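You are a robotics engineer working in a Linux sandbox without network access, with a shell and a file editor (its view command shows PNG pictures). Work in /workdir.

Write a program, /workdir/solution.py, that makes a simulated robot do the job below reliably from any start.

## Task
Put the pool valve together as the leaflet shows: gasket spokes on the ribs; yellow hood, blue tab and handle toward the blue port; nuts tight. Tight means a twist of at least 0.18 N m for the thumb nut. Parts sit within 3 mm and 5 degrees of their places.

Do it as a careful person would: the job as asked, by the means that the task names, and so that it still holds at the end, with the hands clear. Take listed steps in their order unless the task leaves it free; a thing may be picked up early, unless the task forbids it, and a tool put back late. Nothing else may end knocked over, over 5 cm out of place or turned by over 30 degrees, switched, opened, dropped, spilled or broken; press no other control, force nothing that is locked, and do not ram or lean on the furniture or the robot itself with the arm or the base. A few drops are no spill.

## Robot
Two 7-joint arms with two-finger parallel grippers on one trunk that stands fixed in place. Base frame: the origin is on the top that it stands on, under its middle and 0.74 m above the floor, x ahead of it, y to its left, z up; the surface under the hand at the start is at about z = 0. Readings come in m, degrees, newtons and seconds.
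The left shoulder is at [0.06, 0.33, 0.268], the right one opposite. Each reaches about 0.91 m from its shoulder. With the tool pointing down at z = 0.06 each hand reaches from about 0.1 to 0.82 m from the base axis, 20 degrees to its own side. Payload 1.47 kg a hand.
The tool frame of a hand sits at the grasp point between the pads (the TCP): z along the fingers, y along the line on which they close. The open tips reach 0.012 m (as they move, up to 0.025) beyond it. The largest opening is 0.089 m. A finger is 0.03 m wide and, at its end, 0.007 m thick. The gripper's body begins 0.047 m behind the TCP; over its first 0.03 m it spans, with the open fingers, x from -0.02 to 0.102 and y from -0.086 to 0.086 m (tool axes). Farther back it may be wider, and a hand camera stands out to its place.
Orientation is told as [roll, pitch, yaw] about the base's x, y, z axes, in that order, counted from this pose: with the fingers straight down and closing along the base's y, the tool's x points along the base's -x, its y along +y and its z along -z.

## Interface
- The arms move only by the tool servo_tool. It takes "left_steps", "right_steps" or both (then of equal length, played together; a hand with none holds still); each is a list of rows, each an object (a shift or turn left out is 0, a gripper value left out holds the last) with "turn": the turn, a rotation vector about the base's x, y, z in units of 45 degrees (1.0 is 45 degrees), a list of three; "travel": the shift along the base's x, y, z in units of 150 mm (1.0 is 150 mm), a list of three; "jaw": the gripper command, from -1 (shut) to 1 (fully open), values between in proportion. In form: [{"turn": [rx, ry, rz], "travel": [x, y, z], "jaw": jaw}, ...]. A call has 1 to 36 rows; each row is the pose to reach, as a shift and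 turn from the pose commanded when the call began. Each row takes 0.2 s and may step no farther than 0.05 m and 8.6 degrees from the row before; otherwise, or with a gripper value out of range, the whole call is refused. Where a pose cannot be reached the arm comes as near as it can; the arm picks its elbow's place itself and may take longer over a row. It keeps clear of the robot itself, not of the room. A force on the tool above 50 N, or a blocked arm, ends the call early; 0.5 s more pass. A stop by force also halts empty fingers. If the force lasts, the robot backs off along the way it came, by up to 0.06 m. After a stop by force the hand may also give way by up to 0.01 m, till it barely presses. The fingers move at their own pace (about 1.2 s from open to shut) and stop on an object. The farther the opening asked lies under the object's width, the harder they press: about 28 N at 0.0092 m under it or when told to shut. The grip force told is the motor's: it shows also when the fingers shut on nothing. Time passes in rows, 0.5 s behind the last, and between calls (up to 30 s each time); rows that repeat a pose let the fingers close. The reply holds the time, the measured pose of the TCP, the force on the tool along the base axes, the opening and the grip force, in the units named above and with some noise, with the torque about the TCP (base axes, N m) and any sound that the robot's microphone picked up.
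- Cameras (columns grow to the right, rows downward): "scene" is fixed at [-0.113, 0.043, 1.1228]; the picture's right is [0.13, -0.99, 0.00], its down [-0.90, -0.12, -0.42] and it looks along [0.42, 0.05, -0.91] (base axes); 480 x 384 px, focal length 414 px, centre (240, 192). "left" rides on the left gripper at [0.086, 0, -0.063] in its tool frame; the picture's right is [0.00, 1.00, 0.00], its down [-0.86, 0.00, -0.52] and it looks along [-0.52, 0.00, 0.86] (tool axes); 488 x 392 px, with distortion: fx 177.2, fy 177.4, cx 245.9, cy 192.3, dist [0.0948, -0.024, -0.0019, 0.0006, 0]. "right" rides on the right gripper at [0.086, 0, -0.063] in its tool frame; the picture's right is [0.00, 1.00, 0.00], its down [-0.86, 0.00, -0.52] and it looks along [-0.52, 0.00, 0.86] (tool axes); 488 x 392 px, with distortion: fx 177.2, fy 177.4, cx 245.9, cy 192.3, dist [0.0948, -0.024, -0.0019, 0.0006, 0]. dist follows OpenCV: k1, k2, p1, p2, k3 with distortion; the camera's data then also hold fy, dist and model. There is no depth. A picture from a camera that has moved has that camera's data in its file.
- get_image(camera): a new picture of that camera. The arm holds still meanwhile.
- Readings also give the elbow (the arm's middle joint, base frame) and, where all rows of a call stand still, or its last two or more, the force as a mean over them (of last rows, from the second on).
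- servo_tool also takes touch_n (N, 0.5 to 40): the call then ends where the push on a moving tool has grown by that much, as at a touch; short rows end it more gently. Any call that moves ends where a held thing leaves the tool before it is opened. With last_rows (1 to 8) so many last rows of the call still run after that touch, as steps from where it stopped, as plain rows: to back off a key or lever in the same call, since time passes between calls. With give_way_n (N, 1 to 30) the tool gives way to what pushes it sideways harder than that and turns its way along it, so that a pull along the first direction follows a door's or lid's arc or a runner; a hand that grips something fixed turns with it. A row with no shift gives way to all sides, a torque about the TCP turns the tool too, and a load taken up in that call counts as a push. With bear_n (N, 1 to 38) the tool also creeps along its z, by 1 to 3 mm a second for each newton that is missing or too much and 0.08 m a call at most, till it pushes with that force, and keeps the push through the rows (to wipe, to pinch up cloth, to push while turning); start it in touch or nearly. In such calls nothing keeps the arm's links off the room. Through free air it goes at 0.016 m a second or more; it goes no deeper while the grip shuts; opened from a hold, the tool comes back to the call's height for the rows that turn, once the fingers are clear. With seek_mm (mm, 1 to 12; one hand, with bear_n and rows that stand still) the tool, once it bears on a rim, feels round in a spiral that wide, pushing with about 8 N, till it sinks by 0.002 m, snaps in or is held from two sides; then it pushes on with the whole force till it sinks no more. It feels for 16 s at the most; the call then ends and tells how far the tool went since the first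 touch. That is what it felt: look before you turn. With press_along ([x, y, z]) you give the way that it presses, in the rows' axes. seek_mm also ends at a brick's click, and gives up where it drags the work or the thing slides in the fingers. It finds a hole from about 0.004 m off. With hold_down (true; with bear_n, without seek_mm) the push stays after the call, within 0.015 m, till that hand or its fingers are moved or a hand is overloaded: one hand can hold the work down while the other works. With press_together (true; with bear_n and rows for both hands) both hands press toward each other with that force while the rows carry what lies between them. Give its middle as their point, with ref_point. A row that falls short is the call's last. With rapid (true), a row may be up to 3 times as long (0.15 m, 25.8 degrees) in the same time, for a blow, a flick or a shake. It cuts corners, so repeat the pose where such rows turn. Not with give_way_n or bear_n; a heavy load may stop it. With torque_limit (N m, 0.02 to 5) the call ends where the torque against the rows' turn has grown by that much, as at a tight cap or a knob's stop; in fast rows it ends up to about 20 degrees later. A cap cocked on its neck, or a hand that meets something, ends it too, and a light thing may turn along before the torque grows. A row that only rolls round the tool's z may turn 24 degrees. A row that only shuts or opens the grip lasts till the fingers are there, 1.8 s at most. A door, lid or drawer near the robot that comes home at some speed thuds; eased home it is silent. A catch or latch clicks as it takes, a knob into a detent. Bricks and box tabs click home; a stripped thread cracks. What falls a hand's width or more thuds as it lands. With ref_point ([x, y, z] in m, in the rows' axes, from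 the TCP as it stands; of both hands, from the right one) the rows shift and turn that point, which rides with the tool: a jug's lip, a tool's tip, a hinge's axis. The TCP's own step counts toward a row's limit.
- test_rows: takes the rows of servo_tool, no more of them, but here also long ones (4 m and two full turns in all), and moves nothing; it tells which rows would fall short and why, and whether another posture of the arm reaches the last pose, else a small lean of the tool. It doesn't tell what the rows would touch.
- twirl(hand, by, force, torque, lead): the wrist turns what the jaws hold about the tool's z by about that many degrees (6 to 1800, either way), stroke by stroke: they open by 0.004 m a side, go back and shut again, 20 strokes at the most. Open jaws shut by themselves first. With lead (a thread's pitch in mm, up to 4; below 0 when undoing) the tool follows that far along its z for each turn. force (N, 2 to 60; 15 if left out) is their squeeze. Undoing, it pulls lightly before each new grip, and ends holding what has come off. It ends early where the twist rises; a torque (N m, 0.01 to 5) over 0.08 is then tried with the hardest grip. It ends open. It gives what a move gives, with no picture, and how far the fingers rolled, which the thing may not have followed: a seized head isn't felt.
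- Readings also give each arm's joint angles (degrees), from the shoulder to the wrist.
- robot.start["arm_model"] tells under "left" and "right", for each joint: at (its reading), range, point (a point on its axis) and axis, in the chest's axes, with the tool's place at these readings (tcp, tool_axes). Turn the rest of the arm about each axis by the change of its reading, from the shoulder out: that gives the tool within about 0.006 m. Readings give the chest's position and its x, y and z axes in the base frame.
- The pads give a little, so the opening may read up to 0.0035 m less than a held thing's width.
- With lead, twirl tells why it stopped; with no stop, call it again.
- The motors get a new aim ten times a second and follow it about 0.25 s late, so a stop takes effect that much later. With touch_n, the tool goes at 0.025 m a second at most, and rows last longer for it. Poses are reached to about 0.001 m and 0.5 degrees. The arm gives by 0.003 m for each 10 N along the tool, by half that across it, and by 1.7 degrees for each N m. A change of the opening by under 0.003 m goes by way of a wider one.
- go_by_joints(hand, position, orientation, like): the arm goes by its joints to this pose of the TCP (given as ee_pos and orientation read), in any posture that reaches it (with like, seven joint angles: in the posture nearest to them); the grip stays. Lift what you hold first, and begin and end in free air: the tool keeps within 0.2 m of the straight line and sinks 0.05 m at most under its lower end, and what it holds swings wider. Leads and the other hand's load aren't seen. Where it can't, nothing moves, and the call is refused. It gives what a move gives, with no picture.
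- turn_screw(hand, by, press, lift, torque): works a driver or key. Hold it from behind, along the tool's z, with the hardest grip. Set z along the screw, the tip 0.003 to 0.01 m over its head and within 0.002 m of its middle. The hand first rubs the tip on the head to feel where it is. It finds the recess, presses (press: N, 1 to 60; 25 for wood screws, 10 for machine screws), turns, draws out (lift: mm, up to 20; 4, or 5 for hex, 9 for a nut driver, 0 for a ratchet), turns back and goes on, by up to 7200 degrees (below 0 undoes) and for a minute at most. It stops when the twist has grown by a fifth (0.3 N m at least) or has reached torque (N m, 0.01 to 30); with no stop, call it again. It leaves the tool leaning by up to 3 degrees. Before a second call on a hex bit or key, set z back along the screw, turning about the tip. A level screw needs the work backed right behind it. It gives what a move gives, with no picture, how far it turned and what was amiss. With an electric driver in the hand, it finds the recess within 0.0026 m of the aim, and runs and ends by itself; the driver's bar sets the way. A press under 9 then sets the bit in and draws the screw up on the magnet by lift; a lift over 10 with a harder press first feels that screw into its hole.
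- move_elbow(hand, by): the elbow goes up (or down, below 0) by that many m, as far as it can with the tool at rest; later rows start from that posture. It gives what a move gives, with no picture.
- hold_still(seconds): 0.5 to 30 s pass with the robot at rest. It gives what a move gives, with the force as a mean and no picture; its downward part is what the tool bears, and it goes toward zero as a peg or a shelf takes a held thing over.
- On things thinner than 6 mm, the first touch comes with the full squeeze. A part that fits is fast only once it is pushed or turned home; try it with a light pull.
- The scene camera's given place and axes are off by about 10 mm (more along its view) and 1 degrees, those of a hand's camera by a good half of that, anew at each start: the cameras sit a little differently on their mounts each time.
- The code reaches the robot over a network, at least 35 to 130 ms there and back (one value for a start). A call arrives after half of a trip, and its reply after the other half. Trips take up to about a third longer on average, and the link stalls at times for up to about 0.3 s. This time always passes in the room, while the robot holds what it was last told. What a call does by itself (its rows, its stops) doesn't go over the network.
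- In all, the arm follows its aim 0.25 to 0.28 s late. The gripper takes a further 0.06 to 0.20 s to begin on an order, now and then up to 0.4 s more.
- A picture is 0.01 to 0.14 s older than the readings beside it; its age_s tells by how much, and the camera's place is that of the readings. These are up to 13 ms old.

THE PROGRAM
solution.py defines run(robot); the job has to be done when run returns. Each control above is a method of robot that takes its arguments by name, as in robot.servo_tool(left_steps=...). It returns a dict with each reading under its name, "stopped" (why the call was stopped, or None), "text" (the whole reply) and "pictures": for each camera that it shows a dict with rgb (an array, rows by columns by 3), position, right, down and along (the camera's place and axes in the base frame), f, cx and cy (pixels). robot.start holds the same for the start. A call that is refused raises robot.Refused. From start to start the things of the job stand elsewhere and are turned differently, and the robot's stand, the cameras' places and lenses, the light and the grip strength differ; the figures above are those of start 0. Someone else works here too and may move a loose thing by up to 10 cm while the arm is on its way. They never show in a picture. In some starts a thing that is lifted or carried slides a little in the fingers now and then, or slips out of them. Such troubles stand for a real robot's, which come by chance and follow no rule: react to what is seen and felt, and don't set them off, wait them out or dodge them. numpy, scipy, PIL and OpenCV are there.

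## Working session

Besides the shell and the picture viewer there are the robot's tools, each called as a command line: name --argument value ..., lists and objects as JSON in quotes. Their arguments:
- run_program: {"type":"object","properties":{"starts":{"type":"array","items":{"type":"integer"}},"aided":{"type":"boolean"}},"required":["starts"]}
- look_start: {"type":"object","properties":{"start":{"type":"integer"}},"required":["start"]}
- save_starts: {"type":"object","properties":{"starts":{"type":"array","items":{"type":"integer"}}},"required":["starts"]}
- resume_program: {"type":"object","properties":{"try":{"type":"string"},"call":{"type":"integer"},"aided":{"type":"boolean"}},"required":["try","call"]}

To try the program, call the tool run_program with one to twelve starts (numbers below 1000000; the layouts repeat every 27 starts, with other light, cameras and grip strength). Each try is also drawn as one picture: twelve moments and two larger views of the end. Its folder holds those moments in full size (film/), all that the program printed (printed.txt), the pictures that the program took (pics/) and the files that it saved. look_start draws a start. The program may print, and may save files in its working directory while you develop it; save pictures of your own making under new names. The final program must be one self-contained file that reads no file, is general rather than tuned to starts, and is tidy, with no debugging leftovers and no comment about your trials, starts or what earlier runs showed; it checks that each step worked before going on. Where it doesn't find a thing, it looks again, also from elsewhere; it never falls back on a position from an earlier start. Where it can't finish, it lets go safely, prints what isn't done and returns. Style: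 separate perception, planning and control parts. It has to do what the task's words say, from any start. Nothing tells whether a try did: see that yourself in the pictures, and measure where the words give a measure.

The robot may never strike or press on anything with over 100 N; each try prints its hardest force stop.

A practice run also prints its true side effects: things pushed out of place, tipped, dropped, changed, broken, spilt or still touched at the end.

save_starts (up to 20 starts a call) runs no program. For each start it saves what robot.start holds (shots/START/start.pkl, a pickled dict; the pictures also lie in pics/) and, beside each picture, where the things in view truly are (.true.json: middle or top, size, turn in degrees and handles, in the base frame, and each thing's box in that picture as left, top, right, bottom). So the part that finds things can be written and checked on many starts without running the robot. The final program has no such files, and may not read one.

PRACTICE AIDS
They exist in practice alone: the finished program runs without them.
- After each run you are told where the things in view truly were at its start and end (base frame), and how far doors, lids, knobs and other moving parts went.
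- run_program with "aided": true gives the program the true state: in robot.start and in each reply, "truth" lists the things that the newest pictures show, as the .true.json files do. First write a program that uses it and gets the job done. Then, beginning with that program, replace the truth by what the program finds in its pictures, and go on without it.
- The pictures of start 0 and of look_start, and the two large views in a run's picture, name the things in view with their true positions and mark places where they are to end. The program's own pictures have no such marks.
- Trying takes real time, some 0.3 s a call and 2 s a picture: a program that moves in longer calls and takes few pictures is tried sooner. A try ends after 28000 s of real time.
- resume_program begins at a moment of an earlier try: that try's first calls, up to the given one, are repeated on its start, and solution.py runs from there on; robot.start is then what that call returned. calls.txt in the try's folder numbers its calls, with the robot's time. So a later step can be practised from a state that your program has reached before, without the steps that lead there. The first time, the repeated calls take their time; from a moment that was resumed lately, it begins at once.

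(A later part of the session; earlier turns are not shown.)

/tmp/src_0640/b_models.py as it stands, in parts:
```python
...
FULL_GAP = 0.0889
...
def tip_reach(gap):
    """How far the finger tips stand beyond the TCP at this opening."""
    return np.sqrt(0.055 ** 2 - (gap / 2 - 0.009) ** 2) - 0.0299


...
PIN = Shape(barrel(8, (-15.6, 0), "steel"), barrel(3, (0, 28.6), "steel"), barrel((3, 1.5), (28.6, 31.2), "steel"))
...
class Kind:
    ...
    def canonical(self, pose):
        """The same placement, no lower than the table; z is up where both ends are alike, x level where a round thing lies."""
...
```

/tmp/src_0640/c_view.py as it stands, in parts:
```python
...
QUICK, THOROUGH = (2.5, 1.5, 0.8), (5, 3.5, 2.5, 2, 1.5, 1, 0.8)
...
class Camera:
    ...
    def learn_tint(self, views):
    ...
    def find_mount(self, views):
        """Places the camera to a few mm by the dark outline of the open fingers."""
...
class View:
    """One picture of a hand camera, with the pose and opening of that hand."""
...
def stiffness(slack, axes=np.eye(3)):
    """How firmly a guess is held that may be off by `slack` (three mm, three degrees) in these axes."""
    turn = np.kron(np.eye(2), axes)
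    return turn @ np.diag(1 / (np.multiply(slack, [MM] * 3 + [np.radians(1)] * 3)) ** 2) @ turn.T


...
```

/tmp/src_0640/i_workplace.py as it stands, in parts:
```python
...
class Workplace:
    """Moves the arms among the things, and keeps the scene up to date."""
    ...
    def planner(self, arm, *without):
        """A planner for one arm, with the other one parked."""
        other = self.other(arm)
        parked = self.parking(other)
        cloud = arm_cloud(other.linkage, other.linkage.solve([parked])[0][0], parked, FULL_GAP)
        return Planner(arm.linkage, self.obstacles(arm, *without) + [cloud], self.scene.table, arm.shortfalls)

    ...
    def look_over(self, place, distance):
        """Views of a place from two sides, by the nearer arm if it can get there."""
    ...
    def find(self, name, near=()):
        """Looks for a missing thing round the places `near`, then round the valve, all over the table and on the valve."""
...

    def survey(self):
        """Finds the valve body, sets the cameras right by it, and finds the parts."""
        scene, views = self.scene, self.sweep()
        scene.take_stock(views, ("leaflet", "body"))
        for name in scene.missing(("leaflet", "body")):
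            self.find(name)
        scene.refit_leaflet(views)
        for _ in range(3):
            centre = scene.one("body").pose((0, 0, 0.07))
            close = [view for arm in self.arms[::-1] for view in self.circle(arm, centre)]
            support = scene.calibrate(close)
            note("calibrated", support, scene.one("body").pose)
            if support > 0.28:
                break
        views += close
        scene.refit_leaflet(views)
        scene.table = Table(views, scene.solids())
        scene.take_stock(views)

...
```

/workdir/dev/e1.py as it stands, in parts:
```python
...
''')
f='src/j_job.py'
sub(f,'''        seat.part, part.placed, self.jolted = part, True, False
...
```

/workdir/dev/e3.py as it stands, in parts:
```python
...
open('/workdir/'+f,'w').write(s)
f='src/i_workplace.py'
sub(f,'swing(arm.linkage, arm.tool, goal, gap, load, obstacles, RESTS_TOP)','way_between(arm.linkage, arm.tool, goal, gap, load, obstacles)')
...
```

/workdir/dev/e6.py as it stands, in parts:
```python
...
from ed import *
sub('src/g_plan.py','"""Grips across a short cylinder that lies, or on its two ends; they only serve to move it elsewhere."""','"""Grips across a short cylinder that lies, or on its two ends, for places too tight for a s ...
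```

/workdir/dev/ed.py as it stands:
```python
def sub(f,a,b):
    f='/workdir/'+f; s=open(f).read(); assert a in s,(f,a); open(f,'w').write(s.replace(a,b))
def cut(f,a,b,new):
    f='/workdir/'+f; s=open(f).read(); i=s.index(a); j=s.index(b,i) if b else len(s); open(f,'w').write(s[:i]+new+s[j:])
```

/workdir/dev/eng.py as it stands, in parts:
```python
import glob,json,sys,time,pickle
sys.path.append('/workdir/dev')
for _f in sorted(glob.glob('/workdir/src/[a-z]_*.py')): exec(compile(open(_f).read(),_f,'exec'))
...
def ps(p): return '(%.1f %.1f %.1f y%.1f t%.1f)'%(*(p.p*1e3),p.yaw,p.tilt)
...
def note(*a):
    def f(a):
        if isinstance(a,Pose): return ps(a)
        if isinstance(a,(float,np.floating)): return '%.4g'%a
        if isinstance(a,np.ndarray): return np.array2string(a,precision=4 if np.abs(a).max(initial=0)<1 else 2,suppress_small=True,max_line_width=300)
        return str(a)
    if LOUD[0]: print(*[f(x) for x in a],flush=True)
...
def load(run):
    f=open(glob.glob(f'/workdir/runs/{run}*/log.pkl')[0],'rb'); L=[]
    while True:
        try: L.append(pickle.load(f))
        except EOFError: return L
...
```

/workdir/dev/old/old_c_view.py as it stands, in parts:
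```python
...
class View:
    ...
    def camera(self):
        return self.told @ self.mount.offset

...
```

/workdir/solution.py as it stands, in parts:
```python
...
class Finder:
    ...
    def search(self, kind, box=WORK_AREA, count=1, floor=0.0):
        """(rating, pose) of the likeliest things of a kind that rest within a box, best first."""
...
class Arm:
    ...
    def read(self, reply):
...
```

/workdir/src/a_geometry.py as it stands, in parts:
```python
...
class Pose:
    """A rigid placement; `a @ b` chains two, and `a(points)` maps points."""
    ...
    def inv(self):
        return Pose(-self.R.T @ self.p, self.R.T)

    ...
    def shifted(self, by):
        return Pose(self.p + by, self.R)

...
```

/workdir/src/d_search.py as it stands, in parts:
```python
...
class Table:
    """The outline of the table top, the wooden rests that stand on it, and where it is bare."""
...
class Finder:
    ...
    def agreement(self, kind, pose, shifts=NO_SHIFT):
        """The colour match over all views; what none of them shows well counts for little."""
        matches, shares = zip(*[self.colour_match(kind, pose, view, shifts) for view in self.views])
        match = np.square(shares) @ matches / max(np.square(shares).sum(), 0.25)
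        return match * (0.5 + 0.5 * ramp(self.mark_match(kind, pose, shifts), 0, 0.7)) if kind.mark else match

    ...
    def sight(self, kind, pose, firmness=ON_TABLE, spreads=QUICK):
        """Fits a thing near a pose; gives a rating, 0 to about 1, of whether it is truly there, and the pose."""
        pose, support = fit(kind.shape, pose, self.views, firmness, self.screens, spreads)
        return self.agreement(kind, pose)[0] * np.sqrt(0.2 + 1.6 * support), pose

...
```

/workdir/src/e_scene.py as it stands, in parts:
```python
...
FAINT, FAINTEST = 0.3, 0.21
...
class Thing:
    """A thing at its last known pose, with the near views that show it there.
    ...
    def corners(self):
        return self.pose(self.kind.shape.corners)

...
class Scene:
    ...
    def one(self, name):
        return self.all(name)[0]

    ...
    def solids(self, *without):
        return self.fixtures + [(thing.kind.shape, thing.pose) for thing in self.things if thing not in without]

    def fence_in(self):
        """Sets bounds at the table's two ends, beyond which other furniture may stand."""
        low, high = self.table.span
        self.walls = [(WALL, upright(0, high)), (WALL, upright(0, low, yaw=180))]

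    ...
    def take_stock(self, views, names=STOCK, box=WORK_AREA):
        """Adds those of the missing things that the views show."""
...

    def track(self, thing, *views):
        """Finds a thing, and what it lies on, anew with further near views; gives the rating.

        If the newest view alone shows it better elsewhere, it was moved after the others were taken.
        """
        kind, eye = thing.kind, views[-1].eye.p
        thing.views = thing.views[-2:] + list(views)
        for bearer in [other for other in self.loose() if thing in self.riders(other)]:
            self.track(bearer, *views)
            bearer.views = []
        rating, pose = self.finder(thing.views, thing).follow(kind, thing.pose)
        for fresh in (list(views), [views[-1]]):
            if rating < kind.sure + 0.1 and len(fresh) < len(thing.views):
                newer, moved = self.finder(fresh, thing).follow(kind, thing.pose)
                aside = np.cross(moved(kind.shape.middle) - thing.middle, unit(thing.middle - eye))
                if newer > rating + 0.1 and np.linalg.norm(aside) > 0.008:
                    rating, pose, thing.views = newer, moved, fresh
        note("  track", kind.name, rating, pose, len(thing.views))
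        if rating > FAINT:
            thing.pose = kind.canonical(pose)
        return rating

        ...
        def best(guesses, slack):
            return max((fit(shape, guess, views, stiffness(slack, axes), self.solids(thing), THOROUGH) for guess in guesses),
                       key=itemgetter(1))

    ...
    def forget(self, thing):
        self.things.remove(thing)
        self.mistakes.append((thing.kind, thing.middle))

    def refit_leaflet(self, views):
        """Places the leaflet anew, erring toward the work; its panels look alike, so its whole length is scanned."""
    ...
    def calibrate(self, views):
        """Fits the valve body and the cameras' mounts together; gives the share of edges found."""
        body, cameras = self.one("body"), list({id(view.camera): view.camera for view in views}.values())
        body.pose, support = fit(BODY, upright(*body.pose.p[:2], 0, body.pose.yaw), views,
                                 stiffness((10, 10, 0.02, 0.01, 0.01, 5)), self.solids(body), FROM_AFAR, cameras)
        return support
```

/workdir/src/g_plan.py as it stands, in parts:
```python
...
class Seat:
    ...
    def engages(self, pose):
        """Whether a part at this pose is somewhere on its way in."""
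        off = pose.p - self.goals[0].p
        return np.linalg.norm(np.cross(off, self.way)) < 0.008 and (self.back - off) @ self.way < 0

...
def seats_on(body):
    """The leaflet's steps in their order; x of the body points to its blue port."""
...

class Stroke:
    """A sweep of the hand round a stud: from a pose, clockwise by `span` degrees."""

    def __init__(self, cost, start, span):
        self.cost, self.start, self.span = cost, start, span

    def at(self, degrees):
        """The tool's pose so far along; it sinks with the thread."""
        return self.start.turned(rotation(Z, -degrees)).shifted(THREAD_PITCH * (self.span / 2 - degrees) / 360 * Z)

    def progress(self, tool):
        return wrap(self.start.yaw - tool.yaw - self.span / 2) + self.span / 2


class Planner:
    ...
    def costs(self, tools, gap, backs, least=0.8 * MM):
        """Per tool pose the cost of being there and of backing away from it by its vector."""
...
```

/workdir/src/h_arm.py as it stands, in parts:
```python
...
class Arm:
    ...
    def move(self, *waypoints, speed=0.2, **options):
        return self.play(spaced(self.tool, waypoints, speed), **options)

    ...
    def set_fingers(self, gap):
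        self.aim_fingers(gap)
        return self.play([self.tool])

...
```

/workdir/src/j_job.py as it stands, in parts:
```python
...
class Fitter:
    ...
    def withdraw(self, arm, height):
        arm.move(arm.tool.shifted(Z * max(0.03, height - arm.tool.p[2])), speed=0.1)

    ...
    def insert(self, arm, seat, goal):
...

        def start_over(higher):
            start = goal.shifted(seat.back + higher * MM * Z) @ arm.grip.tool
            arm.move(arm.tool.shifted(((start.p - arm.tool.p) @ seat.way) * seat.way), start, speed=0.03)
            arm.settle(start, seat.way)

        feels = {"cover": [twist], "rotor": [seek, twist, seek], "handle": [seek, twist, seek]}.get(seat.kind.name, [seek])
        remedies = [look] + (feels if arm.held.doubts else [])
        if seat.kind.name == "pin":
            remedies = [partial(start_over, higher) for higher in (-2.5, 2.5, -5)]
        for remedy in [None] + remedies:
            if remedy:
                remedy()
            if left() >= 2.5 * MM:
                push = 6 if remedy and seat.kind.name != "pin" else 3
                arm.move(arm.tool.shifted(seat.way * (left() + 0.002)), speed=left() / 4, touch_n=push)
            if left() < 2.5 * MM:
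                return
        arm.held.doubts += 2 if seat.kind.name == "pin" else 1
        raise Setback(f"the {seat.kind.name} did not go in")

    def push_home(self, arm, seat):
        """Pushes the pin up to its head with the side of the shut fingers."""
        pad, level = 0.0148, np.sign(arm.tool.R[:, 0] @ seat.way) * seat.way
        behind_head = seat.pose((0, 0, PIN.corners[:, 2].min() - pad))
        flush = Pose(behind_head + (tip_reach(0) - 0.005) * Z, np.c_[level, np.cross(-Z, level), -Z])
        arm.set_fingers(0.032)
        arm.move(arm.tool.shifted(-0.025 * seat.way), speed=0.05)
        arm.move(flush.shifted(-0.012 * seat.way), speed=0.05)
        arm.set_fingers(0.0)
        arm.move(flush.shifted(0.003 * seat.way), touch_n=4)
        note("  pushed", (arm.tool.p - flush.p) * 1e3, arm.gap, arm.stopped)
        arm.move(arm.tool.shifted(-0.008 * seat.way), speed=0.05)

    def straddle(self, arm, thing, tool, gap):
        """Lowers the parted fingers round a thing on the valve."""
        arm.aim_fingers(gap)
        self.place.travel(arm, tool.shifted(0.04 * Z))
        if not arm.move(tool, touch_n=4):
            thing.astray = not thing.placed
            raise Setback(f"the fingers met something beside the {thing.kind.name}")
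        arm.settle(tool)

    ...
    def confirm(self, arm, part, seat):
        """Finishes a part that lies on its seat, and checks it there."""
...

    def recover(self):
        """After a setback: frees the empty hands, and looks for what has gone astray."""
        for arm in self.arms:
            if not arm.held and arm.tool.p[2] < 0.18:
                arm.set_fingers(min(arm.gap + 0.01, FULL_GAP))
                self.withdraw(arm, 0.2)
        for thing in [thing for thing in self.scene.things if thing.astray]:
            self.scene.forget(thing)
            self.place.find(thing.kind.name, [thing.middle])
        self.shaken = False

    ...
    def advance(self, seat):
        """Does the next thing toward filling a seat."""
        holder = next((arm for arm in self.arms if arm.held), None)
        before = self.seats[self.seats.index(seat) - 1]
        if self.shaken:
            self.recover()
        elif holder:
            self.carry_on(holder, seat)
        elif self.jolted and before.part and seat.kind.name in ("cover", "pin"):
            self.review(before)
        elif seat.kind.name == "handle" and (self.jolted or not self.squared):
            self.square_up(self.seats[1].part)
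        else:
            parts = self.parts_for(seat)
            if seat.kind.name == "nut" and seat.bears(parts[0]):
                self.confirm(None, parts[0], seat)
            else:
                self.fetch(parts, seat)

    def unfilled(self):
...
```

```bash
cd /workdir && cp -r src src_v2 && cat > /tmp/e.py <<'EOF'
import sys; sys.path.append('/workdir/dev')
from ed import *
sub('src/e_scene.py','''    def track(self, thing, *views):''','''    def sight_among(self, views, thing, poses):
        """The rating and the pose of a thing, if it lies near the one of these poses that covers its colour best."""
        finder = self.finder(views, thing)
        pose = max(poses, key=lambda pose: finder.agreement(thing.kind, pose)[0])
        return finder.sight(thing.kind, pose, stiffness((2, 2, 3, 4, 4, 5)), THOROUGH)

    def track(self, thing, *views):''')
sub('src/i_workplace.py','''    def survey(self):''','''    def find_on_way(self, thing, seat):
        """Looks whether a lost part has stayed somewhere on its way into its seat; True if so."""
        views = self.look_over(seat.pose.p + seat.back / 2, 0.17)
        if not views:
            return False
        rating, pose = self.scene.sight_among(views, thing, [seat.pose.shifted(share * seat.back) for share in np.linspace(0, 0.75, 11)])
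        note("ON WAY", thing.kind.name, rating, pose, len(views))
        if rating > FAINT and seat.engages(pose):
            thing.pose, thing.astray = thing.kind.canonical(pose), False
        return not thing.astray

    def survey(self):''')
sub('src/g_plan.py','''class Stroke:''','''def pushers(seat):
    """The two tool poses in which the side of the shut fingers lies against the head of the seated pin."""
    behind_head = seat.pose((0, 0, PIN.corners[:, 2].min() - 0.0148))
    return [Pose(behind_head + (tip_reach(0) - 0.005) * Z, np.c_[level, np.cross(-Z, level), -Z]) for level in (seat.way, -seat.way)]


class Stroke:''')
cut('src/j_job.py','''    def push_home(self, arm, seat):''','''    def straddle(''','''    def push_home(self, arm, seat, flush):
        """Pushes the pin up to its head with the side of the shut fingers; gives the pose at which that leaves it."""
        arm.set_fingers(0.0)
        arm.move(flush.shifted(0.003 * seat.way), touch_n=4)
        note("  pushed", (arm.tool.p - flush.p) * 1e3, arm.gap, arm.stopped)
        short = max(0.0, (flush.p - arm.tool.p) @ seat.way)
        arm.move(arm.tool.shifted(-0.008 * seat.way), speed=0.05)
        return seat.pose.shifted(-short * seat.way)

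    def finish_pin(self, arm, seat):
        """Takes the fingers from the head of the pin to behind it, and pushes it home."""
        flush = max(pushers(seat), key=lambda pose: pose.R[:, 0] @ arm.tool.R[:, 0])
        arm.set_fingers(0.032)
        arm.move(arm.tool.shifted(-0.025 * seat.way), speed=0.05)
        arm.move(flush.shifted(-0.012 * seat.way), speed=0.05)
        return self.push_home(arm, seat, flush)

    def push_on(self, pin, seat):
        """Pushes home a pin that has stayed part way in."""
        pin.doubts += 1
        behind = ((pin.pose.p - seat.pose.p) @ seat.way - 0.012) * seat.way
        cost, arm, flush = min(((cost + np.linalg.norm(pin.middle - arm.tool.p), arm, flush) for arm in self.arms for cost, flush
                                in zip(self.place.planner(arm, pin).costs(pushers(seat), 0.0, behind), pushers(seat))), key=by_score)
        if np.isfinite(cost):
            self.straddle(arm, pin, flush.shifted(behind), 0.0)
            pin.pose = self.push_home(arm, seat, flush)
            self.withdraw(arm, 0.195)
            self.confirm(arm, pin, seat)

''')
sub('src/j_job.py','''            if seat.kind.name == "pin":
                self.push_home(arm, seat)
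            self.withdraw(arm, 0.17 if seat.kind.name == "nut" else 0.195)
            thing.pose, thing.doubts = Pose(seat.pose.p, leg.goal.R), 0
''','''            thing.pose = self.finish_pin(arm, seat) if seat.kind.name == "pin" else Pose(seat.pose.p, leg.goal.R)
            thing.doubts = 0
            self.withdraw(arm, 0.17 if seat.kind.name == "nut" else 0.195)
''')
sub('src/j_job.py','''    def recover(self):''','''    def recover(self, seat):''')
sub('src/j_job.py','''            self.scene.forget(thing)
            self.place.find(thing.kind.name, [thing.middle])
''','''            if not (thing.kind.name == "pin" and seat.engages(thing.pose) and self.place.find_on_way(thing, seat)):
                self.scene.forget(thing)
                self.place.find(thing.kind.name, [thing.middle])
''')
sub('src/j_job.py','''            self.recover()
''','''            self.recover(seat)
''')
sub('src/j_job.py','''                self.confirm(None, parts[0], seat)
''','''                self.confirm(None, parts[0], seat)
            elif seat.kind.name == "pin" and seat.engages(parts[0].pose) and parts[0].doubts < 2:
                self.push_on(parts[0], seat)
''')
EOF
python3 /tmp/e.py && cat > dev/state204.py <<'EOF'
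from eng import *
from PIL import Image
import os
D='/workdir/runs/039_start204/'
S=pickle.load(open('/workdir/shots/204/start.pkl','rb'))
class R: start=S
W=Workplace(R); sc=W.scene
def campose(j): return Pose(j['position'],Rotation.from_matrix(np.array([j['right'],j['down'],j['along']]).T).as_matrix())
mount={a.side:a.tool.inv@campose(S['pictures'][a.side]) for a in W.arms}
def V(name,gap=FULL_GAP):
    side=name.split('_')[1]; j=json.load(open(D+'pics/'+name+'.json')); j['rgb']=np.array(Image.open(D+'pics/'+name+'.png').convert('RGB'))
    return View(j,W.arms[side=='right'].camera,campose(j)@mount[side].inv,gap)
views=[]
for arm,names in zip(W.arms,(['004_left','007_left','011_left'],['018_right','022_right'])):
    own=[View(S['pictures'][arm.side],arm.camera,arm.tool,arm.gap)]+[V(n) for n in names]
    arm.camera.find_mount(own); arm.camera.learn_tint(own); sc.table=Table(views+own,sc.solids()); views+=own
sc.fence_in(); sc.take_stock(views,('leaflet','body')); sc.refit_leaflet(views)
close=[V(n) for n in '027_right 031_right 034_right 038_right 045_left 048_left 052_left 056_left'.split()]
print(sc.calibrate(close),ps(sc.one('body').pose))
views+=close; sc.refit_leaflet(views); sc.table=Table(views,sc.solids()); sc.take_stock(views,('pin',))
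seats=seats_on(sc.one('body').pose)
for s in seats[:-1]:
    t=Thing(s.kind,s.pose); t.placed=True; sc.things.append(t)
for call in (402,462):
    pickle.dump(dict(things=[(t.kind.name,t.pose.p,t.pose.R,t.placed) for t in sc.things],table=dict(vars(sc.table)),
        cams=[(a.camera.mount.p,a.camera.mount.R,a.camera.table_tint) for a in W.arms],model=S['arm_model']),open(D+f'state_{call}.pkl','wb'))
pin=sc.one('pin'); seat=seats[-1]; print('seat',ps(seat.pose))
for names in (['483_left','486_left'],['489_left','492_left'],['610_left','614_left'],['539_left','542_left'],['545_left','549_left'],['610_left'],['614_left']):
    vs=[V(n) for n in names]
    r,p=sc.sight_among(vs,pin,[seat.pose.shifted(s*seat.back) for s in np.linspace(0,0.75,11)])
    print(names,round(r,2),ps(p),seat.engages(p),(p.p-seat.pose.p)@seat.way)
EOF
OPENBLAS_NUM_THREADS=1 python3 dev/state204.py && python3 dev/build.py resume=039_start204:402 cap=600
```

```text
stock leaflet 0.65 (690.9 86.7 3.9 y-92.0 t1.0)
stock body 0.69 (340.5 97.0 0.4 y-90.0 t0.3)
0.3413763911020335 (340.3 99.8 -0.0 y-91.6 t0.0)
stock pin 0.5 (387.9 -292.5 17.6 y61.8 t87.8)
seat (328.1 100.1 139.4 y-91.6 t90.0)
['483_left', '486_left'] 0.06 (317.4 101.4 132.6 y-88.7 t94.3) True -0.01064526035603884
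['489_left', '492_left'] 0.1 (319.3 102.6 138.2 y-90.7 t94.7) True -0.008815591991444592
['610_left', '614_left'] 0.6 (313.2 103.1 135.0 y-94.0 t78.4) True -0.014904506021649694
['539_left', '542_left'] 0.41 (319.8 104.7 144.7 y-92.7 t75.0) True -0.008386308656889113
['545_left', '549_left'] 0.28 (322.6 99.8 140.0 y-94.8 t80.8) True -0.005431063629256062
['610_left'] 0.53 (311.3 104.3 131.7 y-86.6 t92.1) False -0.0168944455337698
['614_left'] 0.7 (314.5 103.6 137.1 y-94.2 t78.2) True -0.013631948188525195
2546 lines
```

resume_program --try "039_start204" --call 402 --aided true

```text
start 204: the program ran to its end; ended at 1044 s after 125 calls; force stops 0; side effects: none; picture: runs/041_start204/film.png
truly, at the start (base frame, m): spoked gasket middle [0.484, 0.267, 0.008], turned -38.0 degrees; valve rotor middle [0.235, 0.575, 0.052], turned -90.0 degrees; thrust washer middle [0.437, 0.255, 0.003], turned 42.0 degrees; valve spring middle [0.477, 0.471, 0.012], turned 47.0 degrees; valve cover middle [0.335, -0.135, 0.021], turned 90.0 degrees; valve handle middle [0.573, -0.214, 0.013], turned -111.0 degrees; handle pin middle [0.394, -0.297, 0.018], turned -109.0 degrees; thumb nut middle [0.441, -0.01, 0.009], turned 174.0 degrees; thumb nut middle [0.403, -0.389, 0.009], turned -66.0 degrees; thumb nut middle [0.166, -0.329, 0.009], turned -104.0 degrees; thumb nut middle [0.2, -0.012, 0.009], turned 89.0 degrees; pin holder middle [0.394, -0.297, 0.009], turned -109.0 degrees; handle rest middle [0.48, -0.074, 0.017], turned -90.0 degrees; leaflet middle [0.685, 0.09, 0.133], turned -91.0 degrees; gasket rest middle [0.34, 0.31, 0.006], turned -90.0 degrees
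truly, at the end (base frame, m): valve rotor middle [0.341, 0.1, 0.097], turned -91.0 degrees; valve cover middle [0.341, 0.091, 0.106], turned -90.0 degrees; valve handle middle [0.341, 0.055, 0.123], turned -91.0 degrees; handle pin middle [0.336, 0.1, 0.138], turned -90.0 degrees; thumb nut middle [0.393, 0.047, 0.101], turned 136.0 degrees; thumb nut middle [0.287, 0.047, 0.101], turned -13.0 degrees; thumb nut middle [0.393, 0.153, 0.101], turned -17.0 degrees; thumb nut middle [0.287, 0.153, 0.101], turned 99.0 degrees; gasket rest middle [0.34, 0.31, 0.006], turned -90.0 degrees; handle rest middle [0.48, -0.074, 0.017], turned -90.0 degrees; leaflet middle [0.685, 0.09, 0.133], turned -91.0 degrees
Setback: the fingers missed the pin.
Setback: the fingers missed the pin.
Setback: the pin did not go in.
The valve is assembled.
END clock 1044 real 199
```

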